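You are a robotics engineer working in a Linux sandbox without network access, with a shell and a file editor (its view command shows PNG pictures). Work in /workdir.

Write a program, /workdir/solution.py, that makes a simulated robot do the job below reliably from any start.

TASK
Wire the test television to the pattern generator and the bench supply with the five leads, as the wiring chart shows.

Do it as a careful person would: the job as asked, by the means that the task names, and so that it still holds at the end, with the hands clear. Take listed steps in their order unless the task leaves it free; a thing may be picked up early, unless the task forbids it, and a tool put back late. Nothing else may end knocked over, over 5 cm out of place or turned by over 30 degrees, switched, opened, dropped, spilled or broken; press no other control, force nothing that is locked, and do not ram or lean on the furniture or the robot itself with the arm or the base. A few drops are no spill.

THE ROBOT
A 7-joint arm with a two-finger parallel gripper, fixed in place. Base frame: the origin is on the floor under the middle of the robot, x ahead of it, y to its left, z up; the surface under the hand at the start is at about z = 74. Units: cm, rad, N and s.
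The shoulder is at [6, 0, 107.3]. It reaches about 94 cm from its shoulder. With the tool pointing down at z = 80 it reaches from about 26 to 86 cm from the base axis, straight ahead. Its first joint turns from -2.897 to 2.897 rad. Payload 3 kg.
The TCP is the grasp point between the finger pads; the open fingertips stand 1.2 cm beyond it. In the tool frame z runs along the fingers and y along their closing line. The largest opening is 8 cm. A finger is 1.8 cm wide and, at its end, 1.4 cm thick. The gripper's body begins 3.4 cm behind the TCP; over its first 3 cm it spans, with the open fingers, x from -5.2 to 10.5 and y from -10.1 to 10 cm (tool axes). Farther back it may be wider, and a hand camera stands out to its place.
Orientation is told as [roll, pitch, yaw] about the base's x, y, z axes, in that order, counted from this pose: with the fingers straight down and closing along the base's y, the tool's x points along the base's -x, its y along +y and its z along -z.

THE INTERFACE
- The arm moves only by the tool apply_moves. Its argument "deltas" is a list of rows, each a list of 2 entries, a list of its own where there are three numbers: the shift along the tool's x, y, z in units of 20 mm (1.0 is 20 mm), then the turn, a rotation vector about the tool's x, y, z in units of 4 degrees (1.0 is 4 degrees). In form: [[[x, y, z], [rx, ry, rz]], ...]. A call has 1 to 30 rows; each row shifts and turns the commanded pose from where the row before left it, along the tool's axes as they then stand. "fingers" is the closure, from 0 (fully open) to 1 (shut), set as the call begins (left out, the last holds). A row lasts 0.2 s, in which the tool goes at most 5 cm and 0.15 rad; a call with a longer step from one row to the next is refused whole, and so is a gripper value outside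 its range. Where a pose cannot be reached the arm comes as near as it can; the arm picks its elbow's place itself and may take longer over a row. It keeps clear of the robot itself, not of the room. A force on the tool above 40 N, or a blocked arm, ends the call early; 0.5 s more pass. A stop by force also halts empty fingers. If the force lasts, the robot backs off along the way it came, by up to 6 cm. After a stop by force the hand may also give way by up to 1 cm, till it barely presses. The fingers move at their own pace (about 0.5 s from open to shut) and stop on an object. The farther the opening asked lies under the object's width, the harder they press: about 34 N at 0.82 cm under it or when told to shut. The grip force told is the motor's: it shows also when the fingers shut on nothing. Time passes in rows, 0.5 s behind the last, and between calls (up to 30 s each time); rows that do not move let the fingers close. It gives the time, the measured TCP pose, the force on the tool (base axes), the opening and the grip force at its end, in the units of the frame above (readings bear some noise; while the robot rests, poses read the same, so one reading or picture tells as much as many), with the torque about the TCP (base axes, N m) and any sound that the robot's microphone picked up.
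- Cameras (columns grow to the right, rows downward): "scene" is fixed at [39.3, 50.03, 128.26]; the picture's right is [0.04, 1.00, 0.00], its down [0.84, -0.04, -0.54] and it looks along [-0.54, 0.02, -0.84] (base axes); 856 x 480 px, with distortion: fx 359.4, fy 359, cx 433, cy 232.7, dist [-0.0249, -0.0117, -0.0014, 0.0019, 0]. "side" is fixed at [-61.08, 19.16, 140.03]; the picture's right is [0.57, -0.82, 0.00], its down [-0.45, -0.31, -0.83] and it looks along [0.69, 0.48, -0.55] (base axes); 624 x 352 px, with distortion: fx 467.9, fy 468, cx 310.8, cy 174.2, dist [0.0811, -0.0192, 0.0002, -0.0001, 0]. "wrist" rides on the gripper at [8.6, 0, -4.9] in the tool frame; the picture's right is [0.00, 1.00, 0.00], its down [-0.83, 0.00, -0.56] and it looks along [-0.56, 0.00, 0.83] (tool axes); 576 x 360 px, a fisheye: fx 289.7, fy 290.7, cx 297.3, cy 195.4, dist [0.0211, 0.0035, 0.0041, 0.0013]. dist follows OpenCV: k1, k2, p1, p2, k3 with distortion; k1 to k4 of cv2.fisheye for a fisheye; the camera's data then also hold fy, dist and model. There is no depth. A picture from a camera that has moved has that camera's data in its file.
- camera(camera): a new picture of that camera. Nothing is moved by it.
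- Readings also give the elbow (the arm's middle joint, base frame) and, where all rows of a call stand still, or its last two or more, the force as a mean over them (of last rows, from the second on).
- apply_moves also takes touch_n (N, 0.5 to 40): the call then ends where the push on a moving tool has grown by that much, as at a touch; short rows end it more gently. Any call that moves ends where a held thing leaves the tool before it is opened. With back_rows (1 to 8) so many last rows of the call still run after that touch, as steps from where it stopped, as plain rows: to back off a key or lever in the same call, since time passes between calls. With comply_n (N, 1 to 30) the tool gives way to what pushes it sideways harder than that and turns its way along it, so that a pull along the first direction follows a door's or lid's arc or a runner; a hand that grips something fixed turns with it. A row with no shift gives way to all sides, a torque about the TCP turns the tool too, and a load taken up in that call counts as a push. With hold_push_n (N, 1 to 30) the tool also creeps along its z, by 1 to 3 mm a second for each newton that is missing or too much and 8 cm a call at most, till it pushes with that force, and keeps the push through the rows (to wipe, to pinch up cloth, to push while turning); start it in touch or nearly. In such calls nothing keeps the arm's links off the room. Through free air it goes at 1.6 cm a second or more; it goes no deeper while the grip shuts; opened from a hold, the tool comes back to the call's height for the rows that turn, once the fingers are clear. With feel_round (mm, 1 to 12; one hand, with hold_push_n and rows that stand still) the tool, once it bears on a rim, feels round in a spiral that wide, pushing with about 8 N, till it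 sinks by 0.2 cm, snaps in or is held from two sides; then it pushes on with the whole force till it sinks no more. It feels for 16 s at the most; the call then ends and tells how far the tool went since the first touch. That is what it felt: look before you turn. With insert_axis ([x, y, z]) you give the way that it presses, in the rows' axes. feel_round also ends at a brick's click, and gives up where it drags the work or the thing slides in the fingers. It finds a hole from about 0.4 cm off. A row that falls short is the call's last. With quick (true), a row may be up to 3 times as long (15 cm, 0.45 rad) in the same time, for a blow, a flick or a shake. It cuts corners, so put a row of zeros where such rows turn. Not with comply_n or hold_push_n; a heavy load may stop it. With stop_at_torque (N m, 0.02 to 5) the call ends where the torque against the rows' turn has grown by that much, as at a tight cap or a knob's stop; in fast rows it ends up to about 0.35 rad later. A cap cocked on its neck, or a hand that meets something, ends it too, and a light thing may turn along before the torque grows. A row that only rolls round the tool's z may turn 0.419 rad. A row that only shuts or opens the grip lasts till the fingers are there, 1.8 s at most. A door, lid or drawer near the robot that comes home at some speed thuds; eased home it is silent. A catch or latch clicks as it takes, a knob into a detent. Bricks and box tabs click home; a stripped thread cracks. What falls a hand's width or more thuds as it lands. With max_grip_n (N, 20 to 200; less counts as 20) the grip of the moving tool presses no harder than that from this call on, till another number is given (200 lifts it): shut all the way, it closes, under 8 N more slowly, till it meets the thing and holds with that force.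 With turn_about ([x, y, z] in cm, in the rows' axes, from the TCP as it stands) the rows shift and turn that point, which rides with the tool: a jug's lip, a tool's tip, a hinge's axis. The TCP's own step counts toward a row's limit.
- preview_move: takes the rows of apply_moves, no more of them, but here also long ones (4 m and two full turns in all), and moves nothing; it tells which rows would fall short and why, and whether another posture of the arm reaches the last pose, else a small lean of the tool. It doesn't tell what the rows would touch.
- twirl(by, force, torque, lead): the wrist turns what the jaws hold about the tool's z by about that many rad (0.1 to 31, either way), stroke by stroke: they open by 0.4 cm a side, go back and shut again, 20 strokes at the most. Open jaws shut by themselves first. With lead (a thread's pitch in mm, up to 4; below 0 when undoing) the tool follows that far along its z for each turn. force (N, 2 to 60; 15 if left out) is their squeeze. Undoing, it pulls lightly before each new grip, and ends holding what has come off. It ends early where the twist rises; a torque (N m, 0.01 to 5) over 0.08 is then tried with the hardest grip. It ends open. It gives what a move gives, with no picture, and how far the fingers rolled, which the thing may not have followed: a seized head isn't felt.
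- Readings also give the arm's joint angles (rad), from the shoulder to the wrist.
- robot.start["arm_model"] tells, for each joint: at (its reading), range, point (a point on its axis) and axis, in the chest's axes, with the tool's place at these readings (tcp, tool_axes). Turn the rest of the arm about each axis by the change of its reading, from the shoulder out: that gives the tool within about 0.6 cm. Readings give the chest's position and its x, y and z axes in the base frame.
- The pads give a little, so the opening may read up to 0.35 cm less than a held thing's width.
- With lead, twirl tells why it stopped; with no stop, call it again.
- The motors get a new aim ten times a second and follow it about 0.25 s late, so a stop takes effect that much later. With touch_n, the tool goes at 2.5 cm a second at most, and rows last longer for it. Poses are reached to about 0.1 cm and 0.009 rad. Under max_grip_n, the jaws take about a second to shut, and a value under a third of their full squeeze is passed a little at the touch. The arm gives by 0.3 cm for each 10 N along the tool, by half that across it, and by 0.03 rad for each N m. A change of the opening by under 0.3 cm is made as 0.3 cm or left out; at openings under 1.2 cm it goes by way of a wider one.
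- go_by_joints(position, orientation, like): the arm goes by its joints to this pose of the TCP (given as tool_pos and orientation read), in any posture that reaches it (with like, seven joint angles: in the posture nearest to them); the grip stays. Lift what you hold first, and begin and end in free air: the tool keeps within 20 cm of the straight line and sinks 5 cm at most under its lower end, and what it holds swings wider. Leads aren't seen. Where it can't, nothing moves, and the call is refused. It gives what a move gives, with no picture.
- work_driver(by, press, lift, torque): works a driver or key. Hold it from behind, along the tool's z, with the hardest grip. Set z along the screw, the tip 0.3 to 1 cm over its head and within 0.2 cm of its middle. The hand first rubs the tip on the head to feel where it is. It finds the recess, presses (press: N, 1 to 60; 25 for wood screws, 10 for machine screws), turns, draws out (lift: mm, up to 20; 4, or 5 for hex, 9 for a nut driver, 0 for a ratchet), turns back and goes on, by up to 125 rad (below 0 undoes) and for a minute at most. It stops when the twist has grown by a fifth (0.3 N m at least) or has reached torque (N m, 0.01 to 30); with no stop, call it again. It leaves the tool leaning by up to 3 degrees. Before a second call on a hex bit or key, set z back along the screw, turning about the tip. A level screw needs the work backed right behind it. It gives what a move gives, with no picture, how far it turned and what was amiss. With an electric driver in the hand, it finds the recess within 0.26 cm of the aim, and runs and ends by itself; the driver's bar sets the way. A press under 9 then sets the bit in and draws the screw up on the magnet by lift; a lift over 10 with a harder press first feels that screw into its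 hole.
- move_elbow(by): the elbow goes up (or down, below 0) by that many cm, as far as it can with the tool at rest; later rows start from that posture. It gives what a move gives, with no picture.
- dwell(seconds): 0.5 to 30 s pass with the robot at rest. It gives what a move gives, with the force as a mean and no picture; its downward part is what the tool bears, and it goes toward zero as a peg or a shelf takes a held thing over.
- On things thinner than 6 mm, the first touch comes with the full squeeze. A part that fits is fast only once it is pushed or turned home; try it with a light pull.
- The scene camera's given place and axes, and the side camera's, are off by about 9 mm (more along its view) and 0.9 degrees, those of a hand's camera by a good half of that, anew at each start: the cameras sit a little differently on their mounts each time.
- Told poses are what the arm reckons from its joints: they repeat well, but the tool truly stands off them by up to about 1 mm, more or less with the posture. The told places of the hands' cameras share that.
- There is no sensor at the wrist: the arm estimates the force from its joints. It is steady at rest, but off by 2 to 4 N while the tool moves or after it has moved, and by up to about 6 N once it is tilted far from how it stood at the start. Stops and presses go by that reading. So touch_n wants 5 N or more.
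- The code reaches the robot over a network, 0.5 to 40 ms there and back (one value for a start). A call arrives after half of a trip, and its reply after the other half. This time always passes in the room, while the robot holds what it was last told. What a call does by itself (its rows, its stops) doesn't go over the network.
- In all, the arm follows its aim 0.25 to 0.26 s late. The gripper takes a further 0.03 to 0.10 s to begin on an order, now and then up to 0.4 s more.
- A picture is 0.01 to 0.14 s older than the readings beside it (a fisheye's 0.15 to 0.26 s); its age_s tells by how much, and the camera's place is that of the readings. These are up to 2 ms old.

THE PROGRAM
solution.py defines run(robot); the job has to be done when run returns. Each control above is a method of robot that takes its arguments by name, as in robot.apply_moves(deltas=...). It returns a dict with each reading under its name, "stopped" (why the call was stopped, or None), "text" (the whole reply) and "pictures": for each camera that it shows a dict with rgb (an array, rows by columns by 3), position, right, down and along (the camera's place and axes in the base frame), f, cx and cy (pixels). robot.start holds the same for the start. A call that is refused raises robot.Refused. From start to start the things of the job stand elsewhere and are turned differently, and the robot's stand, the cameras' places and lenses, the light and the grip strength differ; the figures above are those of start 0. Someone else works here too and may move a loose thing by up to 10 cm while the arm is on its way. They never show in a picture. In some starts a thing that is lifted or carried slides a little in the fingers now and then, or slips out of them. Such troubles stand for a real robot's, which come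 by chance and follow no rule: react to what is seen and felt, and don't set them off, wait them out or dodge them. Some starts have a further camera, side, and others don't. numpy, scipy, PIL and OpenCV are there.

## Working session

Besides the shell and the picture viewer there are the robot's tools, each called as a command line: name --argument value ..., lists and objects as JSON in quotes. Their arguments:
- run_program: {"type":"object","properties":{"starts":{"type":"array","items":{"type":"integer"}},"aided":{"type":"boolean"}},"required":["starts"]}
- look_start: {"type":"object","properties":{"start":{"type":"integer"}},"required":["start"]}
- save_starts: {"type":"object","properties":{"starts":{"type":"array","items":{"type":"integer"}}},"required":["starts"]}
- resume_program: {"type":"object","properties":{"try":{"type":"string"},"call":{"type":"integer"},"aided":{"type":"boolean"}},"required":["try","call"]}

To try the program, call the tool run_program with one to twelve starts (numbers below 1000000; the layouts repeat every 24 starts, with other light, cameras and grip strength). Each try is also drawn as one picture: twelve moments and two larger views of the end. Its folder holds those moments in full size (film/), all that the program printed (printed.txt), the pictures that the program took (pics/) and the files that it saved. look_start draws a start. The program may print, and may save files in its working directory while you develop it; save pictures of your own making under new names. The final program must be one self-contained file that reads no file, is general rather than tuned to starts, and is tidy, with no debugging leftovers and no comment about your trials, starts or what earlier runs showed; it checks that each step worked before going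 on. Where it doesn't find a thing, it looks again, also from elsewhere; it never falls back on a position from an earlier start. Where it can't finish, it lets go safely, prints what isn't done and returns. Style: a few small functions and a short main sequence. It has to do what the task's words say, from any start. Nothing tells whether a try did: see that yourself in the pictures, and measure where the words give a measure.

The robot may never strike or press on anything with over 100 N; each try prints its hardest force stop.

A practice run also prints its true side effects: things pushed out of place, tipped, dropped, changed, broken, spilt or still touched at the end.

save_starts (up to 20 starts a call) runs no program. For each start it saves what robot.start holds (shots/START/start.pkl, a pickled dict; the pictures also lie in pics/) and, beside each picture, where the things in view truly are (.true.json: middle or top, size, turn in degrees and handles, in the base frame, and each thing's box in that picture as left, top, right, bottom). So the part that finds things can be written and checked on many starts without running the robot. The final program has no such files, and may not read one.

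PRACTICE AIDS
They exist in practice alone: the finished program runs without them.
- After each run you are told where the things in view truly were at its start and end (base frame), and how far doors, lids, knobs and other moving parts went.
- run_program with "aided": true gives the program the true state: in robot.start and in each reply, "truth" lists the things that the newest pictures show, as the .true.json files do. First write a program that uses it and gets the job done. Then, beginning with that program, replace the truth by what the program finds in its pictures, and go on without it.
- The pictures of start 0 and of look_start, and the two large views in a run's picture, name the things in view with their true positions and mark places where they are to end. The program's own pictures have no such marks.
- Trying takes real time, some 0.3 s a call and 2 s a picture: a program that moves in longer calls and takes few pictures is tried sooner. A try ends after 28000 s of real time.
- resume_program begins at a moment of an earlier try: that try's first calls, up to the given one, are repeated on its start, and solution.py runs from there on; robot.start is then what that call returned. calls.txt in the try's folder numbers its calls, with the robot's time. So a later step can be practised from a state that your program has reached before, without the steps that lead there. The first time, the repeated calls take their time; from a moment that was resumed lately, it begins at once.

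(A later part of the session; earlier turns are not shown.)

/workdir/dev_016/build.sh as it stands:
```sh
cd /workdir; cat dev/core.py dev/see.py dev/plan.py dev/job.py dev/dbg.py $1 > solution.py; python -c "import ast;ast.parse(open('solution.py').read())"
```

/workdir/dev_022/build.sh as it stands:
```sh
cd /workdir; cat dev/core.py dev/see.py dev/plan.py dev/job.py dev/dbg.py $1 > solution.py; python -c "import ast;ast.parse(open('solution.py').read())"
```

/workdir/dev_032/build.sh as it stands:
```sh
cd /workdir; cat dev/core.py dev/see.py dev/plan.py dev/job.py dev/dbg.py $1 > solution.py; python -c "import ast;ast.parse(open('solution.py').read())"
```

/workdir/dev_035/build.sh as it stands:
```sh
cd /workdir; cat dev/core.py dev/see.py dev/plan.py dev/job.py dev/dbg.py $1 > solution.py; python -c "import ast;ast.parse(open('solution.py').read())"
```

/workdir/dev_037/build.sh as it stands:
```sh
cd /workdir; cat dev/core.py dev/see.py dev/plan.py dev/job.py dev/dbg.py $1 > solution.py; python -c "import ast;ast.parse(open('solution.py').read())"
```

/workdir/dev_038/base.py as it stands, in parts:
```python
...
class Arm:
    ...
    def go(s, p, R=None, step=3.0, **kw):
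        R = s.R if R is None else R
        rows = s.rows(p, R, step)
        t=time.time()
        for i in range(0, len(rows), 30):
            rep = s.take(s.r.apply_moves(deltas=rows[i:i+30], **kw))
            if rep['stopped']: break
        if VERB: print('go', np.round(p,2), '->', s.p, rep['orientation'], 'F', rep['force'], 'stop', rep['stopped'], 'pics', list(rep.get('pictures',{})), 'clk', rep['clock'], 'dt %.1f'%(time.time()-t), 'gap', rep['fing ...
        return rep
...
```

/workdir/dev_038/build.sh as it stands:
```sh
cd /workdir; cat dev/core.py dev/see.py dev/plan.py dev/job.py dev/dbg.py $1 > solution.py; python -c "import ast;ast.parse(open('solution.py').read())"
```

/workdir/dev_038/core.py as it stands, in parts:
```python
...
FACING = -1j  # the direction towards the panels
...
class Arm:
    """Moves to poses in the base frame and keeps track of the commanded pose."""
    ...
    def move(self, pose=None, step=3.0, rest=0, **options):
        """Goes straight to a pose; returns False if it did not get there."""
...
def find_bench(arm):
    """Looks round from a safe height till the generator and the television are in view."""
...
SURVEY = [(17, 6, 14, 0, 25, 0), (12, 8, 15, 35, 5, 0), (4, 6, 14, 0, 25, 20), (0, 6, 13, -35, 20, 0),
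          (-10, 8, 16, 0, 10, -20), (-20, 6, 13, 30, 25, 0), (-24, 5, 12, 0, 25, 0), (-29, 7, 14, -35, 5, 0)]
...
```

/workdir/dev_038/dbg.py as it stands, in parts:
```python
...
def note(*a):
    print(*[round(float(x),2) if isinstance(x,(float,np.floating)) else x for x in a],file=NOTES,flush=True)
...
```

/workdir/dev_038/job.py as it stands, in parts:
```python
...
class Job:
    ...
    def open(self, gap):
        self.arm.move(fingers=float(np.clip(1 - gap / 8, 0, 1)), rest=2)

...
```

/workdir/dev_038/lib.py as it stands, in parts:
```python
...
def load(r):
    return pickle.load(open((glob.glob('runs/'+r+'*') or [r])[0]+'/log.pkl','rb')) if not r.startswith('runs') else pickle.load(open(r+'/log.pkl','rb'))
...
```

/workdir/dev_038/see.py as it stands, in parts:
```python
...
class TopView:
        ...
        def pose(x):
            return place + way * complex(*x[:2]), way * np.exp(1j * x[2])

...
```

run_program --starts '[144,145,146,147,148,149,150,151,152,153,154,155]'

```text
start 144: the program ran to its end; ended at 67 s after 84 calls; force stops 0; side effects: none; picture: runs/039_start144/film.png
truly, at the start (base frame, cm): blue power lead middle [5.8, 61.7, 74.3]; blue power plug middle [-19.6, 63.2, 74.6], turned 87.0 degrees; blue power plug middle [31.3, 60.5, 74.6], turned -93.0 degrees; black digital lead middle [6.8, 68.3, 74.3]; black digital plug middle [-18.6, 67.3, 74.6], turned 92.0 degrees; black digital plug middle [32.2, 69.3, 74.6], turned -88.0 degrees; yellow video lead middle [12.3, 51.9, 74.3]; yellow video plug middle [-13.3, 51.8, 74.6], turned 89.0 degrees; yellow video plug middle [38.0, 51.9, 74.6], turned -90.0 degrees; white audio lead middle [17.3, 65.4, 74.3]; white audio plug middle [-8.3, 66.0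, 74.6], turned 89.0 degrees; white audio plug middle [43.0, 65.0, 74.6], turned -91.0 degrees; red audio lead middle [12.7, 51.4, 74.4]; red audio plug middle [-12.4, 56.8, 74.6], turned 83.0 degrees; red audio plug middle [37.7, 45.4, 74.6], turned -103.0 degrees; white spacer middle [-28.1, 54.7, 74.6], turned 180.0 degrees
truly, at the end (base frame, cm): blue power lead middle [5.8, 61.7, 74.3]; blue power plug middle [-19.6, 63.2, 74.6], turned 87.0 degrees; blue power plug middle [31.3, 60.5, 74.6], turned -93.0 degrees; black digital lead middle [6.8, 68.3, 74.3]; black digital plug middle [-18.6, 67.3, 74.6], turned 92.0 degrees; black digital plug middle [32.2, 69.3, 74.6], turned -88.0 degrees; yellow video lead middle [12.3, 51.9, 74.3]; yellow video plug middle [-13.3, 51.8, 74.6], turned 89.0 degrees; yellow video plug middle [38.0, 51.9, 74.6], turned -90.0 degrees; white audio lead middle [17.3, 65.4, 74.3]; white audio plug middle [-8.3, 66.0, 74.6], turned 89.0 degrees; white audio plug middle [43.0, 65.0, 74.6], turned -91.0 degrees; red audio lead middle [12.7, 51.4, 74.4]; red audio plug middle [-12.4, 56.8, 74.6], turned 83.0 degrees; red audio plug middle [37.7, 45.4, 74.6], turned -103.0 degrees; white spacer middle [-28.1, 54.7, 74.6], turned 180.0 degrees
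Not done: the sockets were not found, so no lead is plugged in.

start 145: the program ran to its end; ended at 649 s after 362 calls; force stops 0; side effects: none; picture: runs/039_start145/film.png
truly, at the start (base frame, cm): blue power lead middle [51.6, 37.3, 74.3]; blue power plug middle [32.6, 54.2, 74.6], turned 48.0 degrees; blue power plug middle [70.7, 20.5, 74.6], turned -132.0 degrees; black digital lead middle [66.6, 37.2, 74.3]; black digital plug middle [50.1, 56.3, 74.6], turned 41.0 degrees; black digital plug middle [82.7, 17.7, 74.6], turned -140.0 degrees; yellow video lead middle [44.4, 25.7, 74.3]; yellow video plug middle [31.9, 46.4, 74.6], turned 38.0 degrees; yellow video plug middle [62.3, 8.7, 74.6], turned -135.0 degrees; white audio lead middle [69.9, 34.4, 74.3]; white audio plug middle [49.9, 50.1, 74.6], turned 46.0 degrees; white audio plug middle [89.6, 18.3, 74.6], turned -128.0 degrees; red audio lead middle [47.5, 30.5, 74.4]; red audio plug middle [26.6, 45.0, 74.6], turned 49.0 degrees; red audio plug middle [68.1, 15.7, 74.6], turned -125.0 degrees
truly, at the end (base frame, cm): blue power lead middle [51.1, 42.3, 76.1]; blue power plug middle [47.6, 60.8, 78.5], turned -45.0 degrees; blue power plug middle [69.3, 39.1, 78.5], turned -45.0 degrees; black digital lead middle [56.4, 36.7, 76.0]; black digital plug middle [52.9, 55.5, 78.5], turned -45.0 degrees; black digital plug middle [74.5, 33.8, 78.5], turned -45.0 degrees; yellow video lead middle [59.1, 32.7, 76.1]; yellow video plug middle [58.3, 50.5, 78.5], turned -45.0 degrees; yellow video plug middle [77.3, 31.4, 78.5], turned -46.0 degrees; white audio lead middle [63.3, 31.2, 75.8]; white audio plug middle [60.9, 47.9, 78.5], turned 135.0 degrees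; white audio plug middle [80.0, 28.8, 78.5], turned 136.0 degrees; red audio lead middle [64.1, 28.1, 76.0]; red audio plug middle [63.5, 45.3, 78.5], turned -45.0 degrees; red audio plug middle [82.6, 26.2, 78.5], turned -45.0 degrees

start 146: the program ran to its end; ended at 619 s after 351 calls; force stops 0; side effects: none; picture: runs/039_start146/film.png
truly, at the start (base frame, cm): blue power lead middle [51.9, 39.8, 74.3]; blue power plug middle [33.2, 57.1, 74.6], turned 47.0 degrees; blue power plug middle [70.7, 22.6, 74.6], turned -133.0 degrees; black digital lead middle [60.6, 41.9, 74.3]; black digital plug middle [42.6, 59.8, 74.6], turned 45.0 degrees; black digital plug middle [78.7, 24.0, 74.6], turned -135.0 degrees; yellow video lead middle [42.3, 38.1, 74.4]; yellow video plug middle [22.5, 54.1, 74.6], turned 58.0 degrees; yellow video plug middle [58.7, 18.7, 74.6], turned -138.0 degrees; white audio lead middle [64.7, 33.2, 74.3]; white audio plug middle [47.1, 52.0, 74.6], turned 43.0 degrees; white audio plug middle [82.4, 14.6, 74.6], turned -137.0 degrees; red audio lead middle [47.4, 31.0, 74.3]; red audio plug middle [40.6, 53.7, 74.6], turned -12.0 degrees; red audio plug middle [63.7, 11.7, 74.6], turned -137.0 degrees
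truly, at the end (base frame, cm): blue power lead middle [51.2, 42.1, 76.0]; blue power plug middle [47.6, 60.8, 78.5], turned -45.0 degrees; blue power plug middle [69.4, 39.1, 78.5], turned -45.0 degrees; black digital lead middle [56.5, 36.9, 75.8]; black digital plug middle [52.9, 55.5, 78.5], turned -45.0 degrees; black digital plug middle [74.6, 33.8, 78.4], turned -45.0 degrees; yellow video lead middle [58.3, 34.5, 76.3]; yellow video plug middle [58.3, 50.5, 78.5], turned -45.0 degrees; yellow video plug middle [77.4, 31.4, 78.5], turned -45.0 degrees; white audio lead middle [61.7, 30.6, 75.7]; white audio plug middle [60.9, 47.9, 78.5], turned -45.0 degrees; white audio plug middle [79.9, 28.8, 78.5], turned -46.0 degrees; red audio lead middle [67.1, 28.5, 76.9]; red audio plug middle [63.5, 45.2, 78.5], turned -45.0 degrees; red audio plug middle [82.6, 26.2, 78.5], turned -45.0 degrees

start 147: the program ran to its end; ended at 646 s after 396 calls; force stops 0; side effects: none; picture: runs/039_start147/film.png
truly, at the start (base frame, cm): blue power lead middle [52.2, 38.7, 74.3]; blue power plug middle [33.1, 55.0, 74.6], turned 43.0 degrees; blue power plug middle [71.2, 22.1, 74.6], turned -137.0 degrees; black digital lead middle [65.2, 39.8, 74.3]; black digital plug middle [47.1, 57.6, 74.6], turned 45.0 degrees; black digital plug middle [83.3, 21.9, 74.6], turned -135.0 degrees; yellow video lead middle [40.0, 34.5, 74.3]; yellow video plug middle [22.8, 53.6, 74.6], turned 42.0 degrees; yellow video plug middle [57.1, 15.3, 74.6], turned -138.0 degrees; white audio lead middle [62.8, 34.4, 74.3]; white audio plug middle [44.7, 52.6, 74.6], turned 45.0 degrees; white audio plug middle [81.1, 16.3, 74.6], turned -135.0 degrees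; red audio lead middle [51.8, 39.8, 74.4]; red audio plug middle [36.0, 60.0, 74.6], turned 45.0 degrees; red audio plug middle [66.4, 18.8, 74.6], turned -140.0 degrees
truly, at the end (base frame, cm): blue power lead middle [51.7, 42.2, 75.9]; blue power plug middle [47.6, 60.8, 78.6], turned -45.0 degrees; blue power plug middle [69.4, 39.1, 78.5], turned -44.0 degrees; black digital lead middle [58.0, 36.7, 75.9]; black digital plug middle [52.8, 55.5, 78.6], turned -45.0 degrees; black digital plug middle [74.6, 33.7, 78.6], turned -43.0 degrees; yellow video lead middle [60.0, 32.0, 75.9]; yellow video plug middle [58.3, 50.5, 78.5], turned -45.0 degrees; yellow video plug middle [77.4, 31.4, 78.5], turned -45.0 degrees; white audio lead middle [61.7, 31.4, 75.9]; white audio plug middle [60.9, 47.9, 78.5], turned -40.0 degrees; white audio plug middle [80.0, 28.8, 78.5], turned -45.0 degrees; red audio lead middle [64.6, 28.4, 75.9]; red audio plug middle [63.5, 45.3, 78.5], turned -45.0 degrees; red audio plug middle [82.6, 26.2, 78.5], turned -45.0 degrees

start 148: the program ran to its end; ended at 67 s after 86 calls; force stops 0; side effects: none; picture: runs/039_start148/film.png
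truly, at the start (base frame, cm): blue power lead middle [11.2, 60.4, 74.3]; blue power plug middle [-14.3, 60.5, 74.7], turned 90.0 degrees; blue power plug middle [36.7, 60.8, 74.7], turned -90.0 degrees; black digital lead middle [6.7, 65.5, 74.3]; black digital plug middle [-18.1, 66.6, 74.6], turned 98.0 degrees; black digital plug middle [30.3, 69.2, 74.6], turned -61.0 degrees; yellow video lead middle [4.1, 51.0, 74.3]; yellow video plug middle [-20.9, 55.7, 74.6], turned 88.0 degrees; yellow video plug middle [29.3, 46.6, 74.6], turned -101.0 degrees; white audio lead middle [18.7, 60.2, 74.6]; white audio plug middle [-4.9, 63.9, 74.7], turned -126.0 degrees; white audio plug middle [43.3, 64.8, 74.6], turned 97.0 degrees; red audio lead middle [5.9, 54.4, 74.4]; red audio plug middle [-19.4, 51.1, 74.6], turned 94.0 degrees; red audio plug middle [31.2, 56.6, 74.6], turned -84.0 degrees; white spacer middle [-28.1, 54.7, 74.6], turned 180.0 degrees
truly, at the end (base frame, cm): blue power lead middle [11.2, 60.4, 74.3]; blue power plug middle [-14.3, 60.5, 74.7], turned 90.0 degrees; blue power plug middle [36.7, 60.8, 74.7], turned -90.0 degrees; black digital lead middle [6.7, 65.5, 74.3]; black digital plug middle [-18.1, 66.6, 74.6], turned 98.0 degrees; black digital plug middle [30.3, 69.2, 74.6], turned -61.0 degrees; yellow video lead middle [4.1, 51.0, 74.3]; yellow video plug middle [-20.9, 55.7, 74.6], turned 88.0 degrees; yellow video plug middle [29.3, 46.6, 74.6], turned -101.0 degrees; white audio lead middle [18.7, 60.2, 74.6]; white audio plug middle [-4.9, 63.9, 74.7], turned -126.0 degrees; white audio plug middle [43.3, 64.8, 74.6], turned 97.0 degrees; red audio lead middle [5.9, 54.4, 74.4]; red audio plug middle [-19.4, 51.1, 74.6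], turned 94.0 degrees; red audio plug middle [31.2, 56.6, 74.6], turned -84.0 degrees; blue bush middle [-28.1, 59.7, 74.5], turned 180.0 degrees
Not done: the sockets were not found, so no lead is plugged in.

start 149: the program ran to its end; ended at 561 s after 330 calls; force stops 0; side effects: none; picture: runs/039_start149/film.png
truly, at the start (base frame, cm): blue power lead middle [60.5, -16.2, 74.3]; blue power plug middle [60.4, 9.3, 74.6], turned 0.0 degrees; blue power plug middle [60.8, -41.7, 74.6], turned -180.0 degrees; black digital lead middle [68.3, -14.3, 74.3]; black digital plug middle [69.1, 11.1, 74.6], turned -1.0 degrees; black digital plug middle [66.0, -39.7, 74.7], turned 169.0 degrees; yellow video lead middle [50.1, -7.3, 74.3]; yellow video plug middle [49.4, 18.4, 74.6], turned 1.0 degrees; yellow video plug middle [50.8, -33.0, 74.6], turned -179.0 degrees; white audio lead middle [66.0, -24.2, 74.3]; white audio plug middle [63.8, 1.3, 74.6], turned -1.0 degrees; white audio plug middle [71.9, -49.2, 74.6], turned -169.0 degrees; red audio lead middle [55.6, -15.3, 74.3]; red audio plug middle [57.1, 10.4, 74.6], turned -3.0 degrees; red audio plug middle [54.3, -40.9, 74.6], turned 177.0 degrees
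truly, at the end (base frame, cm): blue power lead middle [61.3, -7.0, 76.2]; blue power plug middle [71.7, 9.4, 78.6], turned -90.0 degrees; blue power plug middle [71.7, -21.4, 78.5], turned -90.0 degrees; black digital lead middle [61.3, -14.8, 76.2]; black digital plug middle [71.6, 1.9, 78.5], turned -90.0 degrees; black digital plug middle [71.7, -28.8, 78.5], turned -90.0 degrees; yellow video lead middle [60.1, -18.0, 76.0]; yellow video plug middle [71.9, -5.5, 78.5], turned -90.0 degrees; yellow video plug middle [71.9, -32.5, 78.5], turned -90.0 degrees; white audio lead middle [60.8, -22.1, 75.9]; white audio plug middle [71.9, -9.2, 78.5], turned -90.0 degrees; white audio plug middle [71.9, -36.2, 78.5], turned -90.0 degrees; red audio lead middle [60.4, -25.5, 76.0]; red audio plug middle [71.9, -12.9, 78.5], turned -90.0 degrees; red audio plug middle [71.9, -39.9, 78.5], turned -90.0 degrees

start 150: the program ran to its end; ended at 607 s after 373 calls; force stops 0; side effects: none; picture: runs/039_start150/film.png
truly, at the start (base frame, cm): blue power lead middle [52.3, 36.5, 74.3]; blue power plug middle [34.7, 54.9, 74.6], turned 44.0 degrees; blue power plug middle [70.1, 18.3, 74.6], turned -136.0 degrees; black digital lead middle [60.3, 40.7, 74.3]; black digital plug middle [41.1, 57.2, 74.6], turned 46.0 degrees; black digital plug middle [79.0, 23.5, 74.6], turned -137.0 degrees; yellow video lead middle [41.4, 32.3, 74.3]; yellow video plug middle [23.0, 50.2, 74.6], turned 46.0 degrees; yellow video plug middle [59.9, 14.4, 74.6], turned -134.0 degrees; white audio lead middle [64.5, 34.0, 74.3]; white audio plug middle [49.3, 53.6, 74.7], turned 19.0 degrees; white audio plug middle [82.4, 15.8, 74.6], turned -140.0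 degrees; red audio lead middle [53.0, 26.8, 74.3]; red audio plug middle [32.6, 42.4, 74.6], turned 53.0 degrees; red audio plug middle [73.6, 11.4, 74.6], turned -127.0 degrees; white spacer middle [25.9, 58.5, 74.6], turned 135.0 degrees
truly, at the end (base frame, cm): blue power lead middle [51.3, 41.8, 76.2]; blue power plug middle [47.6, 60.8, 78.5], turned -45.0 degrees; blue power plug middle [69.3, 39.1, 78.5], turned -45.0 degrees; black digital lead middle [56.6, 36.6, 76.1]; black digital plug middle [52.8, 55.5, 78.5], turned -45.0 degrees; black digital plug middle [74.6, 33.8, 78.5], turned -45.0 degrees; yellow video lead middle [59.8, 32.1, 76.1]; yellow video plug middle [58.3, 50.5, 78.5], turned -45.0 degrees; yellow video plug middle [77.4, 31.4, 78.5], turned -45.0 degrees; white audio lead middle [61.4, 31.5, 76.0]; white audio plug middle [60.9, 47.9, 78.5], turned -45.0 degrees; white audio plug middle [80.0, 28.8, 78.5], turned -45.0 degrees; red audio lead middle [64.2, 27.9, 76.3]; red audio plug middle [63.5, 45.2, 78.5], turned -45.0 degrees; red audio plug middle [82.6, 26.2, 78.5], turned -45.0 degrees

start 151: the program ran to its end; ended at 635 s after 363 calls; force stops 0; side effects: none; picture: runs/039_start151/film.png
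truly, at the start (base frame, cm): blue power lead middle [57.4, -7.6, 74.3]; blue power plug middle [57.1, 17.9, 74.6], turned 1.0 degrees; blue power plug middle [57.9, -33.0, 74.6], turned -179.0 degrees; black digital lead middle [68.8, -17.7, 74.3]; black digital plug middle [69.9, 7.7, 74.6], turned -2.0 degrees; black digital plug middle [67.7, -43.1, 74.6], turned 178.0 degrees; yellow video lead middle [50.0, -13.7, 74.3]; yellow video plug middle [51.8, 11.9, 74.6], turned -4.0 degrees; yellow video plug middle [48.2, -39.3, 74.6], turned 176.0 degrees; white audio lead middle [64.2, -18.2, 74.3]; white audio plug middle [64.3, 7.5, 74.6], turned 0.0 degrees; white audio plug middle [64.3, -43.9, 74.6], turned -180.0 degrees; red audio lead middle [56.3, -19.9, 74.5]; red audio plug middle [44.1, 1.4, 74.7], turned 57.0 degrees; red audio plug middle [60.0, -44.9, 74.6], turned -176.0 degrees
truly, at the end (base frame, cm): blue power lead middle [61.1, -7.0, 76.0]; blue power plug middle [71.7, 9.4, 78.5], turned -90.0 degrees; blue power plug middle [71.7, -21.4, 78.5], turned -90.0 degrees; black digital lead middle [61.6, -14.6, 75.9]; black digital plug middle [71.6, 1.9, 78.5], turned -90.0 degrees; black digital plug middle [71.7, -28.8, 78.5], turned -90.0 degrees; yellow video lead middle [60.0, -18.5, 76.0]; yellow video plug middle [71.9, -5.5, 78.5], turned -90.0 degrees; yellow video plug middle [71.9, -32.5, 78.5], turned -90.0 degrees; white audio lead middle [61.0, -22.9, 76.0]; white audio plug middle [71.9, -9.2, 78.5], turned -90.0 degrees; white audio plug middle [71.9, -36.2, 78.5], turned -90.0 degrees; red audio lead middle [61.0, -24.0, 76.2]; red audio plug middle [71.9, -12.9, 78.5], turned -90.0 degrees; red audio plug middle [71.9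, -39.9, 78.5], turned -90.0 degrees

start 152: the program ran to its end; ended at 552 s after 327 calls; force stops 0; side effects: none; picture: runs/039_start152/film.png
truly, at the start (base frame, cm): blue power lead middle [59.5, -0.5, 74.3]; blue power plug middle [61.1, 24.9, 74.6], turned -3.0 degrees; blue power plug middle [58.1, -25.9, 74.6], turned 177.0 degrees; black digital lead middle [65.7, -7.2, 74.3]; black digital plug middle [64.1, 17.9, 74.6], turned -6.0 degrees; black digital plug middle [67.6, -32.4, 74.6], turned -175.0 degrees; yellow video lead middle [50.4, 5.5, 74.3]; yellow video plug middle [51.2, 31.2, 74.6], turned -2.0 degrees; yellow video plug middle [49.7, -20.2, 74.7], turned 178.0 degrees; white audio lead middle [65.8, 3.0, 74.4]; white audio plug middle [68.2, 28.0, 74.6], turned 5.0 degrees; white audio plug middle [64.8, -21.3, 74.6], turned -160.0 degrees; red audio lead middle [50.9, -4.3, 74.3]; red audio plug middle [55.0, 21.1, 74.6], turned -9.0 degrees; red audio plug middle [47.2, -29.7, 74.6], turned 172.0 degrees
truly, at the end (base frame, cm): blue power lead middle [60.9, 3.6, 76.3]; blue power plug middle [71.7, 19.4, 78.5], turned -90.0 degrees; blue power plug middle [71.6, -11.4, 78.4], turned -92.0 degrees; black digital lead middle [64.6, -4.9, 75.5]; black digital plug middle [71.6, 11.9, 78.6], turned -90.0 degrees; black digital plug middle [71.6, -18.8, 78.5], turned -90.0 degrees; yellow video lead middle [61.3, -6.2, 76.0]; yellow video plug middle [71.9, 4.5, 78.5], turned -90.0 degrees; yellow video plug middle [71.9, -22.5, 78.5], turned -90.0 degrees; white audio lead middle [64.2, -8.4, 76.1]; white audio plug middle [71.9, 0.8, 78.5], turned -90.0 degrees; white audio plug middle [71.9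, -26.2, 78.5], turned 91.0 degrees; red audio lead middle [62.7, -17.5, 76.2]; red audio plug middle [71.9, -2.9, 78.5], turned -90.0 degrees; red audio plug middle [71.9, -29.9, 78.5], turned -90.0 degrees

start 153: the program ran to its end; ended at 553 s after 356 calls; force stops 0; side effects: none; picture: runs/039_start153/film.png
truly, at the start (base frame, cm): blue power lead middle [59.9, -17.9, 74.3]; blue power plug middle [60.5, 7.5, 74.6], turned -1.0 degrees; blue power plug middle [59.6, -43.4, 74.6], turned 179.0 degrees; black digital lead middle [67.0, -15.3, 74.3]; black digital plug middle [64.9, 10.1, 74.6], turned 4.0 degrees; black digital plug middle [68.8, -40.7, 74.6], turned -176.0 degrees; yellow video lead middle [49.1, -7.7, 74.3]; yellow video plug middle [51.8, 17.9, 74.6], turned -6.0 degrees; yellow video plug middle [46.4, -33.2, 74.6], turned 174.0 degrees; white audio lead middle [65.6, -25.7, 74.3]; white audio plug middle [63.9, -0.1, 74.6], turned 5.0 degrees; white audio plug middle [67.9, -51.3, 74.6], turned -176.0 degrees; red audio lead middle [53.6, -15.6, 74.3]; red audio plug middle [53.8, 10.1, 74.6], turned 0.0 degrees; red audio plug middle [53.7, -41.3, 74.6], turned 180.0 degrees
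truly, at the end (base frame, cm): blue power lead middle [61.3, -7.9, 76.1]; blue power plug middle [71.6, 9.3, 78.6], turned -88.0 degrees; blue power plug middle [71.7, -21.4, 78.5], turned -90.0 degrees; black digital lead middle [61.3, -14.1, 76.1]; black digital plug middle [71.6, 1.9, 78.6], turned -90.0 degrees; black digital plug middle [71.6, -28.8, 78.6], turned -90.0 degrees; yellow video lead middle [60.4, -19.7, 76.2]; yellow video plug middle [71.9, -5.5, 78.5], turned -90.0 degrees; yellow video plug middle [71.9, -32.5, 78.5], turned -90.0 degrees; white audio lead middle [60.8, -22.8, 75.9]; white audio plug middle [71.9, -9.2, 78.5], turned -90.0 degrees; white audio plug middle [71.9, -36.2, 78.5], turned -90.0 degrees; red audio lead middle [60.2, -26.0, 76.0]; red audio plug middle [71.9, -12.9, 78.5], turned -90.0 degrees; red audio plug middle [71.9, -39.9, 78.5], turned -90.0 degrees

start 154: the program ran to its end; ended at 760 s after 438 calls; force stops 0; side effects: none; picture: runs/039_start154/film.png
truly, at the start (base frame, cm): blue power lead middle [54.9, 40.2, 74.3]; blue power plug middle [37.3, 58.6, 74.6], turned 44.0 degrees; blue power plug middle [72.7, 22.0, 74.6], turned -136.0 degrees; black digital lead middle [60.5, 45.7, 74.3]; black digital plug middle [42.7, 63.8, 74.6], turned 45.0 degrees; black digital plug middle [78.5, 27.6, 74.6], turned -135.0 degrees; yellow video lead middle [47.5, 35.4, 74.3]; yellow video plug middle [30.1, 54.3, 74.6], turned 42.0 degrees; yellow video plug middle [65.0, 16.5, 74.6], turned -137.0 degrees; white audio lead middle [67.5, 33.0, 74.3]; white audio plug middle [48.6, 50.4, 74.6], turned 48.0 degrees; white audio plug middle [86.7, 15.9, 74.6], turned -132.0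 degrees; red audio lead middle [56.1, 31.5, 74.3]; red audio plug middle [41.5, 51.9, 74.6], turned 21.0 degrees; red audio plug middle [74.8, 14.1, 74.6], turned -131.0 degrees
truly, at the end (base frame, cm): blue power lead middle [51.8, 41.6, 76.2]; blue power plug middle [47.6, 60.8, 78.5], turned -45.0 degrees; blue power plug middle [69.3, 39.1, 78.5], turned -45.0 degrees; black digital lead middle [56.1, 37.3, 76.4]; black digital plug middle [52.9, 55.5, 78.5], turned -45.0 degrees; black digital plug middle [74.5, 33.8, 78.5], turned -46.0 degrees; yellow video lead middle [58.4, 34.0, 76.2]; yellow video plug middle [58.2, 50.5, 78.5], turned -46.0 degrees; yellow video plug middle [77.3, 31.4, 78.5], turned -45.0 degrees; white audio lead middle [61.6, 30.8, 75.8]; white audio plug middle [60.9, 47.9, 78.5], turned -45.0 degrees; white audio plug middle [80.0, 28.8, 78.5], turned -45.0 degrees; red audio lead middle [63.6, 30.5, 75.8]; red audio plug middle [63.5, 45.3, 78.5], turned -45.0 degrees; red audio plug middle [82.6, 26.2, 78.5], turned -45.0 degrees

start 155: the program ran to its end; ended at 722 s after 399 calls; force stops 0; side effects: none; picture: runs/039_start155/film.png
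truly, at the start (base frame, cm): blue power lead middle [44.7, 45.0, 74.3]; blue power plug middle [27.0, 63.4, 74.6], turned 44.0 degrees; blue power plug middle [62.5, 26.9, 74.6], turned -136.0 degrees; black digital lead middle [52.2, 52.0, 74.3]; black digital plug middle [34.3, 70.1, 74.6], turned 45.0 degrees; black digital plug middle [70.1, 34.0, 74.6], turned -135.0 degrees; yellow video lead middle [35.5, 40.2, 74.3]; yellow video plug middle [19.7, 59.2, 74.6], turned 27.0 degrees; yellow video plug middle [54.0, 23.3, 74.6], turned -144.0 degrees; white audio lead middle [64.1, 44.0, 74.3]; white audio plug middle [45.1, 61.3, 74.6], turned 48.0 degrees; white audio plug middle [82.8, 26.4, 74.6], turned -135.0 degrees; red audio lead middle [40.7, 33.2, 74.4]; red audio plug middle [28.1, 55.4, 74.6], turned 27.0 degrees; red audio plug middle [57.1, 13.7, 74.6], turned -144.0 degrees
truly, at the end (base frame, cm): blue power lead middle [44.3, 49.1, 76.0]; blue power plug middle [40.5, 67.9, 78.5], turned -45.0 degrees; blue power plug middle [62.3, 46.1, 78.5], turned -44.0 degrees; black digital lead middle [49.0, 43.7, 76.6]; black digital plug middle [45.8, 62.6, 78.6], turned -45.0 degrees; black digital plug middle [67.4, 40.9, 78.5], turned -47.0 degrees; yellow video lead middle [52.0, 39.9, 76.0]; yellow video plug middle [51.2, 57.6, 78.5], turned -45.0 degrees; yellow video plug middle [70.3, 38.5, 78.5], turned -45.0 degrees; white audio lead middle [55.0, 37.1, 75.9]; white audio plug middle [53.8, 54.9, 78.5], turned -45.0 degrees; white audio plug middle [72.9, 35.8, 78.5], turned -44.0 degrees; red audio lead middle [57.1, 34.8, 76.2]; red audio plug middle [56.4, 52.3, 78.5], turned -45.0 degrees; red audio plug middle [75.5, 33.2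, 78.5], turned -45.0 degrees
```

```bash
cd /workdir; ls runs/039_start144 runs/039_start144/pics | head -70 | tr '\n' ' '; echo; awk '{print $4}' runs/039_start144/calls.txt | tr '\n' ' ' | sed 's/apply_moves/m/g'; echo; cat runs/039_start144/pics/$(ls runs/039_start144/pics | grep wrist.json | sed -n 2p)
```

```text
runs/039_start144: calls.txt film film.png pics printed.txt solution.py  runs/039_start144/pics: 000_scene.json 000_scene.png 000_side.json 000_side.png 000_wrist.json 000_wrist.png 003_wrist.json 003_wrist.png 007_wrist.json 007_wrist.png 010_wrist.json 010_wrist.png 014_wrist.json 014_wrist.png 017_wrist.json 017_wrist.png 020_wrist.json 020_wrist.png 024_wrist.json 024_wrist.png 027_wrist.json 027_wrist.png 030_wrist.json 030_wrist.png 035_wrist.json 035_wrist.png 039_wrist.json 039_wrist.png 042_wrist.json 042_wrist.png 045_wrist.json 045_wrist.png 049_wrist.json 049_wrist.png 052_wrist.json 052_wrist.png 055_wrist.json 055_wrist.png 059_wrist.json 059_wrist.png 062_wrist.json 062_wrist.png 067_wrist.json 067_wrist.png 070_wrist.json 070_wrist.png 074_wrist.json 074_wrist.png 077_wrist.json 077_wrist.png 080_wrist.json 080_wrist.png 084_wrist.json 084_wrist.png 087_wrist.json 087_wrist.png 090_wrist.json 090_wrist.png 094_wrist.json 094_wrist.png 
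m m camera m m camera m m camera m m camera m m camera m m camera m m camera m m camera m m camera m m m camera m m camera m m camera m m camera m m camera m m camera m m camera m m camera m m camera m m m camera m m camera m m camera m m camera m m camera m m camera m m camera m m camera m m camera m 
{"position": [-11.76, 33.99, 112.64], "right": [-0.5687, 0.8226, -0.0038], "down": [0.6256, 0.4356, 0.6472], "along": [0.534, 0.3656, -0.7623], "f": 289.7, "cx": 297.3, "cy": 195.4, "fy": 290.7, "dist": [0.0211, 0.0035, 0.0041, 0.0013], "model": "fisheye", "age_s": 0.224}
```

View /workdir/runs/039_start144/film.png

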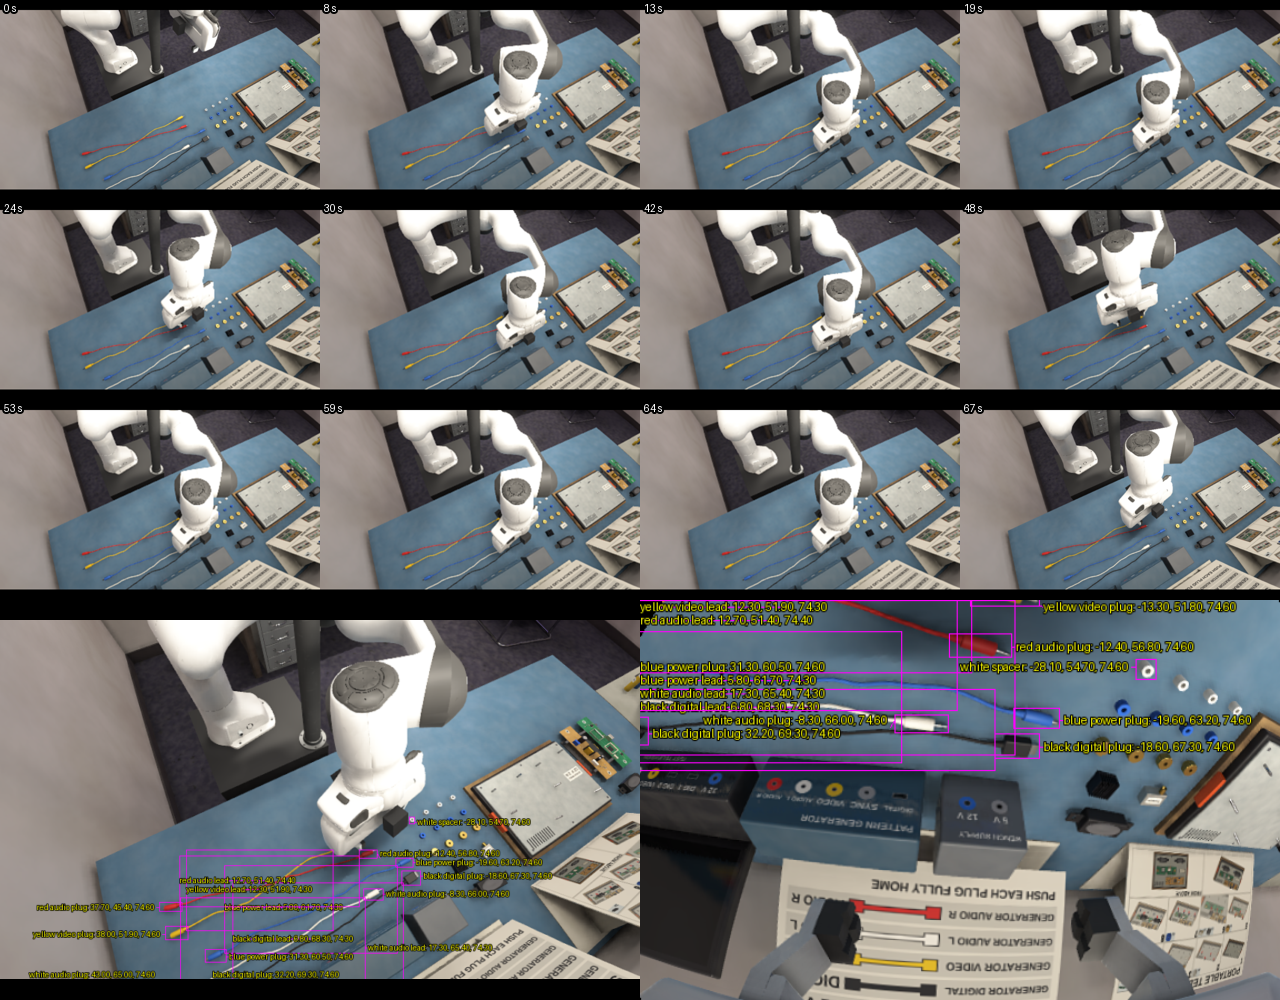

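```bash
cd /workdir && python - <<'EOF'
import json,glob,numpy as np
for r in ('039_start144','039_start148','038_start120'):
    print(r)
    for f in sorted(glob.glob(f'runs/{r}/pics/*wrist.json'))[:12]:
        j=json.load(open(f)); print(' ',f[-14:-11],np.round(j['position'],0),'yaw',round(np.degrees(np.arctan2(j['right'][1],j['right'][0]))-90),np.round(j['along'],2))
EOF
head -8 runs/039_start144/calls.txt
```

```text
039_start144
  000 [-28.  36. 117.] yaw 0 [ 0.56 -0.   -0.83]
  003 [-12.  34. 113.] yaw 35 [ 0.53  0.37 -0.76]
  007 [-12.  56.  89.] yaw -269 [-0.01  0.86 -0.51]
  010 [-11.  55.  89.] yaw -264 [-0.08  0.83 -0.55]
  014 [-11.  55.  89.] yaw -264 [-0.08  0.83 -0.55]
  017 [-10.  55.  89.] yaw -264 [-0.08  0.83 -0.55]
  020 [-10.  55.  89.] yaw -264 [-0.08  0.83 -0.55]
  024 [-10.  55.  89.] yaw -264 [-0.08  0.83 -0.55]
  027 [-10.  55.  89.] yaw -264 [-0.08  0.83 -0.55]
  030 [-10.  55.  89.] yaw -264 [-0.08  0.83 -0.55]
  035 [ -4.  44. 100.] yaw -268 [-0.03  0.82 -0.58]
  039 [-13.  56.  90.] yaw -269 [-0.01  0.86 -0.52]
039_start148
  000 [-32.  34. 110.] yaw 0 [ 0.56  0.   -0.83]
  003 [-10.  33. 108.] yaw 47 [ 0.46  0.49 -0.74]
  009 [-11.  55.  94.] yaw 89 [ 0.01  0.81 -0.59]
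  012 [-11.  55.  94.] yaw 89 [ 0.01  0.81 -0.59]
  015 [-11.  55.  94.] yaw 89 [ 0.01  0.81 -0.59]
  019 [-11.  55.  94.] yaw 89 [ 0.01  0.81 -0.59]
  022 [-11.  55.  94.] yaw 89 [ 0.01  0.81 -0.59]
  025 [-11.  55.  94.] yaw 89 [ 0.01  0.81 -0.59]
  029 [-11.  55.  94.] yaw 89 [ 0.01  0.81 -0.59]
  032 [-11.  55.  94.] yaw 89 [ 0.01  0.81 -0.59]
  037 [ -3.  43. 103.] yaw 88 [ 0.03  0.79 -0.61]
  041 [-12.  55.  93.] yaw -270 [-0.    0.83 -0.56]
038_start120
  000 [  1.  36. 113.] yaw 0 [ 0.56 -0.   -0.83]
  002 [ 15.  33. 107.] yaw 80 [ 0.13  0.74 -0.67]
  006 [-12.  57.  89.] yaw 89 [ 0.01  0.86 -0.51]
  008 [-2. 58. 93.] yaw -236 [-0.36  0.52 -0.78]
  011 [ 3. 57. 89.] yaw -262 [-0.27  0.84 -0.47]
  013 [-1. 59. 89.] yaw 54 [ 0.47  0.66 -0.58]
  015 [13. 56. 93.] yaw 86 [ 0.29  0.68 -0.67]
  018 [30. 58. 88.] yaw -241 [-0.42  0.75 -0.51]
  020 [29. 58. 87.] yaw 89 [ 0.01  0.86 -0.51]
  022 [29. 58. 92.] yaw 55 [ 0.37  0.52 -0.77]
  027 [ 30.  54. 116.] yaw 90 [-0.    0.22 -0.98]
  030 [ -8.  55. 116.] yaw 90 [-0.    0.22 -0.98]
1 3.5 s apply_moves
2 4.7 s apply_moves
3 4.7 s camera
4 7.7 s apply_moves
5 9.2 s apply_moves
6 9.2 s camera
7 10.5 s apply_moves
8 11.6 s apply_moves
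```

save_starts --starts '[144,148]'

```text
shots/144: start.pkl, pics/000_scene.true.json, pics/000_wrist.true.json, pics/000_side.true.json
shots/148: start.pkl, pics/000_scene.true.json, pics/000_wrist.true.json, pics/000_side.true.json
```

```bash
cd /workdir && python - <<'EOF'
import pickle,glob,numpy as np
np.set_printoptions(precision=2,suppress=True,linewidth=200)
for k in list(range(24))+[144,148]:
    s=pickle.load(open(f'shots/{k}/start.pkl','rb')); p=np.array(s['tool_pos']); print(k,p,'bearing',round(np.degrees(np.arctan2(p[1],p[0]))),np.array(s['orientation']),np.array(s['joint angles']))
print([j['range'] for j in s['arm_model']['joints']] if 'joints' in s['arm_model'] else s['arm_model'])
EOF
cat > dev/e13.py <<'EOF'

_read=Arm.read
def read(self,reply):
    _read(self,reply); note(np.round(self.pose[:3]),np.round(np.degrees(self.pose[3:])),np.array(reply['joint angles']),(reply['stopped'] or '')[:150], [l[:200] for l in reply['text'].split('\n') if 'short' in l or 'reach' in l])
Arm.read=read
def main(robot):
    arm=Arm(robot); bench=find_bench(arm)
    arm.move(bench.pose(15 + 12j, 22, tilt=0.25))
    for s, d, h, *angles in SURVEY[:3]:
        yaw, tilt, roll = np.radians(angles)
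        arm.move(bench.pose(complex(s, d), h, FACING * np.exp(1j * yaw), tilt, roll), rest=1)
EOF
sh dev/build.sh dev/e13.py
```

```text
0 [ 15.91  34.27 108.74] bearing 65 [0. 0. 0.] [ 1.27 -0.61  0.02  2.61  0.01  1.14  1.28]
1 [ 38.22  26.61 102.05] bearing 35 [0. 0. 0.] [ 0.69 -0.33  0.    2.56  0.    0.91  0.69]
2 [ 36.49  36.63 105.43] bearing 45 [0. 0. 0.] [ 0.87 -0.19  0.    2.33  0.    1.    0.87]
3 [ 28.84  47.47 104.34] bearing 59 [0. 0. 0.] [ 1.09 -0.03  0.03  2.18  0.    0.99  1.12]
4 [  5.39  43.69 108.26] bearing 83 [ 0.  0. -0.] [ 1.1  -0.38  0.45  2.4   0.18  1.09  1.44]
5 [ 44.48  -2.9  112.87] bearing -4 [0. 0. 0.] [-0.04 -0.54 -0.03  2.45 -0.02  1.23 -0.06]
6 [ 47.31  -6.26 107.87] bearing -8 [0. 0. 0.] [-0.12 -0.4  -0.03  2.47 -0.01  1.07 -0.14]
7 [ 38.09 -24.16 107.96] bearing -32 [0. 0. 0.] [-0.26 -0.48 -0.35  2.51 -0.18  1.1  -0.49]
8 [ 41.5   26.38 109.38] bearing 32 [0. 0. 0.] [ 0.62 -0.34  0.02  2.37  0.01  1.11  0.63]
9 [ 43.79  20.99 107.43] bearing 26 [0. 0. 0.] [ 0.47 -0.35  0.03  2.43  0.01  1.06  0.5 ]
10 [ 44.21   7.25 104.33] bearing 9 [0. 0. 0.] [ 0.17 -0.46  0.02  2.61  0.01  0.99  0.18]
11 [ 14.33  52.88 103.39] bearing 75 [0. 0. 0.] [1.41 0.   0.01 2.17 0.   0.97 1.41]
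12 [ 43.58 -21.33 102.59] bearing -26 [ 0. -0. -0.] [ 0.26 -0.4  -0.76  2.5  -0.33  0.96 -0.26]
13 [ 45.15  26.34 112.63] bearing 30 [0. 0. 0.] [ 0.56 -0.27  0.03  2.22  0.01  1.19  0.58]
14 [ 34.28 -34.27 108.02] bearing -45 [ 0.  0. -0.] [ 0.04 -0.48 -0.83  2.37 -0.39  1.14 -0.57]
15 [ 51.51  -6.49 110.62] bearing -7 [ 0. -0. -0.] [-0.12 -0.29 -0.02  2.29 -0.01  1.14 -0.14]
16 [ 52.06  -2.13 112.1 ] bearing -2 [0. 0. 0.] [-0.02 -0.29 -0.03  2.26 -0.01  1.18 -0.04]
17 [ 23.7  -35.62 102.5 ] bearing -56 [ 0. -0. -0.] [-1.09 -0.4  -0.02  2.62 -0.01  0.93 -1.1 ]
18 [ 39.94 -14.56 107.57] bearing -20 [-0. -0.  0.] [-0.39 -0.56 -0.02  2.61 -0.01  1.09 -0.4 ]
19 [ 48.28  -6.4  106.1 ] bearing -8 [-0.  0.  0.] [-0.13 -0.35 -0.02  2.47 -0.01  1.02 -0.14]
20 [ 45.02  18.25 102.66] bearing 22 [0. 0. 0.] [ 0.44 -0.3   0.    2.51  0.    0.92  0.44]
21 [ 43.01  21.3  107.61] bearing 26 [0. 0. 0.] [ 0.52 -0.37  0.01  2.45  0.    1.06  0.52]
22 [ 32.45 -36.07 108.15] bearing -48 [0. 0. 0.] [ 0.06 -0.52 -0.9   2.36 -0.44  1.16 -0.59]
23 [ 18.55  41.25 102.72] bearing 66 [0. 0. 0.] [ 1.28 -0.29  0.    2.51  0.    0.93  1.28]
144 [-19.76  36.02 112.37] bearing 119 [0. 0. 0.] [ 0.99 -0.72  0.98  2.27  0.59  1.37  1.7 ]
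148 [-23.55  33.69 105.08] bearing 125 [0. 0. 0.] [ 1.06 -0.67  1.11  2.39  0.65  1.18  1.79]
{'at': [1.06064, -0.66864, 1.11055, 2.38569, 0.64525, 1.17688, 1.78669], 'range': [[-2.86234, 2.86234], [-1.72788, 1.72788], [-2.86234, 2.86234], [0.10472, 3.03687], [-2.86234, 2.86234], [-0.57596, 3.12414], [-3.64774, 2.07694]], 'point': [[6.0, 0.0, 0.0], [6.0, 0.0, 0.0], [-3.56, -17.1, 24.8], [-8.61, -10.98, 27.07], [-21.65, 25.06, 18.49], [-21.65, 25.06, 18.49], [-23.56, 33.67, 7.8]], 'axis': [[0.0, 0.0, 1.0], [-0.8727, 0.4883, 0.0], [-0.3027, -0.541, 0.7847], [-0.7309, -0.3967, -0.5554], [-0.1993, 0.9024, -0.3821], [-0.9765, -0.2155, 0.0005], [-0.0009, 0.0017, -1.0]], 'slides': [False, False, False, False, False, False, False], 'tcp': [-23.57, 33.69, -2.2], 'tool_axes': [[-1.0, -0.0013, 0.0009], [-0.0013, 1.0, 0.0017], [-0.0009, 0.0017, -1.0]]}
```

run_program --starts '[148]'

```text
start 148: the program ran to its end; ended at 10 s after 7 calls; force stops 0; side effects: none; picture: runs/041_start148/film.png
truly, at the start (base frame, cm): blue power lead middle [11.2, 60.4, 74.3]; blue power plug middle [-14.3, 60.5, 74.7], turned 90.0 degrees; blue power plug middle [36.7, 60.8, 74.7], turned -90.0 degrees; black digital lead middle [6.7, 65.5, 74.3]; black digital plug middle [-18.1, 66.6, 74.6], turned 98.0 degrees; black digital plug middle [30.3, 69.2, 74.6], turned -61.0 degrees; yellow video lead middle [4.1, 51.0, 74.3]; yellow video plug middle [-20.9, 55.7, 74.6], turned 88.0 degrees; yellow video plug middle [29.3, 46.6, 74.6], turned -101.0 degrees; white audio lead middle [18.7, 60.2, 74.6]; white audio plug middle [-4.9, 63.9, 74.7], turned -126.0 degrees; white audio plug middle [43.3, 64.8, 74.6], turned 97.0 degrees; red audio lead middle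 [5.9, 54.4, 74.4]; red audio plug middle [-19.4, 51.1, 74.6], turned 94.0 degrees; red audio plug middle [31.2, 56.6, 74.6], turned -84.0 degrees; white spacer middle [-28.1, 54.7, 74.6], turned 180.0 degrees
truly, at the end (base frame, cm): blue power lead middle [11.2, 60.4, 74.3]; blue power plug middle [-14.3, 60.5, 74.7], turned 90.0 degrees; blue power plug middle [36.7, 60.8, 74.7], turned -90.0 degrees; black digital lead middle [6.7, 65.5, 74.3]; black digital plug middle [-18.1, 66.6, 74.6], turned 98.0 degrees; black digital plug middle [30.3, 69.2, 74.6], turned -61.0 degrees; yellow video lead middle [4.1, 51.0, 74.3]; yellow video plug middle [-20.9, 55.7, 74.6], turned 88.0 degrees; yellow video plug middle [29.3, 46.6, 74.6], turned -101.0 degrees; white audio lead middle [18.7, 60.2, 74.6]; white audio plug middle [-4.9, 63.9, 74.7], turned -126.0 degrees; white audio plug middle [43.3, 64.8, 74.6], turned 97.0 degrees; red audio lead middle [5.9, 54.4, 74.4]; red audio plug middle [-19.4, 51.1, 74.6], turned 94.0 degrees; red audio plug middle [31.2, 56.6, 74.6], turned -84.0 degrees; brass thumb nut middle [-28.1, 64.9, 74.7], turned 180.0 degrees
```

```bash
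cd /workdir && cat runs/040_start148/notes.txt
```

```text
cat: runs/040_start148/notes.txt: No such file or directory
```

```bash
cd /workdir && cat runs/041_start148/notes.txt; python - <<'EOF'
import json,glob,numpy as np
out=[]
for f in sorted(glob.glob('/workdir/runs/0*/pics/000_wrist.json')):
    r=f.split('/')[3]; k=int(r.split('start')[1]); j=json.load(open(f)); p=np.array(j['position'])+[8.6,0,-4.9]
    out.append((k%24,k,round(np.degrees(np.arctan2(p[1],p[0]))),round(np.hypot(p[0],p[1])),round(p[2]))) if abs(j['along'][0]-0.56)<0.02 and abs(j['along'][1])<0.02 else None
for l in range(24): print(l,' '.join(f'{k}:{b}/{r}/{z}' for m,k,b,r,z in sorted(set(out)) if m==l))
EOF
```

```text
[-24.  34. 105.] [0. 0. 0.] [ 1.06 -0.67  1.11  2.39  0.65  1.18  1.79]  []
[ -4.  39. 104.] [ 0. -8. 47.] [ 0.45 -1.35  1.14  2.52  1.06  1.5   0.19]  ["out of reach, approached as far as the arm can: row 8 (row 8: the arm would meet the robot's body; short by 0.9 cm and 0.035 rad)"]
[ -4.  39. 104.] [ 0. -8. 46.] [ 0.45 -1.35  1.14  2.52  1.07  1.5   0.2 ]  []
[-10.  61.  96.] [ -0. -14.  90.] [-0.08 -1.42  1.5   1.95  1.52  1.36 -0.48]  []
[-11.  65.  91.] [  0. -21.  90.] [-0.12 -1.63  1.53  1.89  1.77  1.3  -0.46]  ["out of reach, approached as far as the arm can: row 3 (row 3: the arm would meet the robot's body; short by 1.5 cm and 0.035 rad)"]
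[-11.  65.  91.] [ -0. -21.  90.] [-0.12 -1.63  1.53  1.89  1.77  1.3  -0.46]  ["out of reach, approached as far as the arm can: row 1 (row 1: the arm would meet the robot's body; short by 0.7 cm and 0.105 rad)"]
[-11.  65.  91.] [ -0. -21.  90.] [-0.12 -1.63  1.53  1.89  1.77  1.3  -0.46]  ["out of reach, approached as far as the arm can: row 1 (row 1: the arm would meet the robot's body; short by 2.6 cm and 0.07 rad)"]
0 0:65/38/109 48:48/56/107 72:53/56/108 96:46/48/113 120:75/38/108 144:119/41/112
1 1:35/47/102 25:16/40/113 49:22/51/110 73:47/56/104 97:7/54/103 121:17/41/105 145:5/44/108
2 2:45/52/105 26:40/49/112 50:37/50/104 74:53/56/107 98:64/40/105 122:47/48/110 146:4/40/112
3 27:11/38/112 51:-8/40/106 75:78/42/104 99:23/49/109 123:47/49/108 147:2/39/108
4 28:41/55/108 52:85/42/107 76:40/49/107 100:78/52/112 124:45/52/108 148:125/41/105
5 5:-4/45/113 29:2/40/107 53:-37/48/113 77:12/43/107 101:-19/46/105 125:20/50/110 149:-20/41/106
6 30:-11/52/103 54:0/48/106 78:-11/49/110 102:34/49/105 126:15/41/108 150:78/43/110
7 31:16/45/109 55:29/45/108 79:-2/50/103 103:-40/42/110 127:-52/39/107 151:-33/41/105
8 8:32/49/109 56:9/49/106 80:32/50/113 104:2/49/106 128:1/48/104 152:-6/44/103
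9 33:-22/54/108 57:23/43/113 81:-3/48/103 105:-34/44/110 129:11/41/111 153:-28/48/106
10 34:17/42/108 58:-11/40/109 82:59/46/103 106:19/38/111 130:-13/45/105 154:-1/52/104
11 35:56/56/109 59:16/47/104 83:12/41/105 107:7/38/111 131:32/47/104 155:52/48/111
12 36:-16/50/106 60:25/48/106 84:34/41/113 108:9/49/108 132:-54/52/110
13 37:61/42/111 61:37/49/103 85:53/49/102 109:66/38/108 133:-1/46/112
14 38:-8/44/112 62:22/55/112 86:-5/49/110 110:8/40/102 134:21/47/105
15 15:-7/52/111 39:-44/48/108 63:14/45/106 87:10/49/113 111:-11/40/109 135:25/49/112
16 40:16/41/109 64:17/40/102 88:33/52/104 112:-26/43/112 136:14/44/109
17 41:-39/49/104 65:8/49/104 89:-28/43/110 113:-48/48/108 137:-39/40/112
18 42:-34/39/110 66:-57/40/108 90:-63/46/102 114:-44/48/106 138:-23/49/105
19 43:48/49/111 67:-6/46/105 91:17/41/111 115:40/49/112 139:0/39/105
20 44:23/54/102 68:29/56/109 92:37/48/109 116:2/55/109 140:8/42/107
21 45:55/56/111 69:45/51/112 93:-2/46/112 117:24/38/107 141:6/49/105
22 22:-48/49/108 70:0/47/110 94:-7/52/103 118:-54/52/102 142:1/44/108
23 71:12/41/112 95:60/54/106 119:74/45/109 143:50/56/109
```

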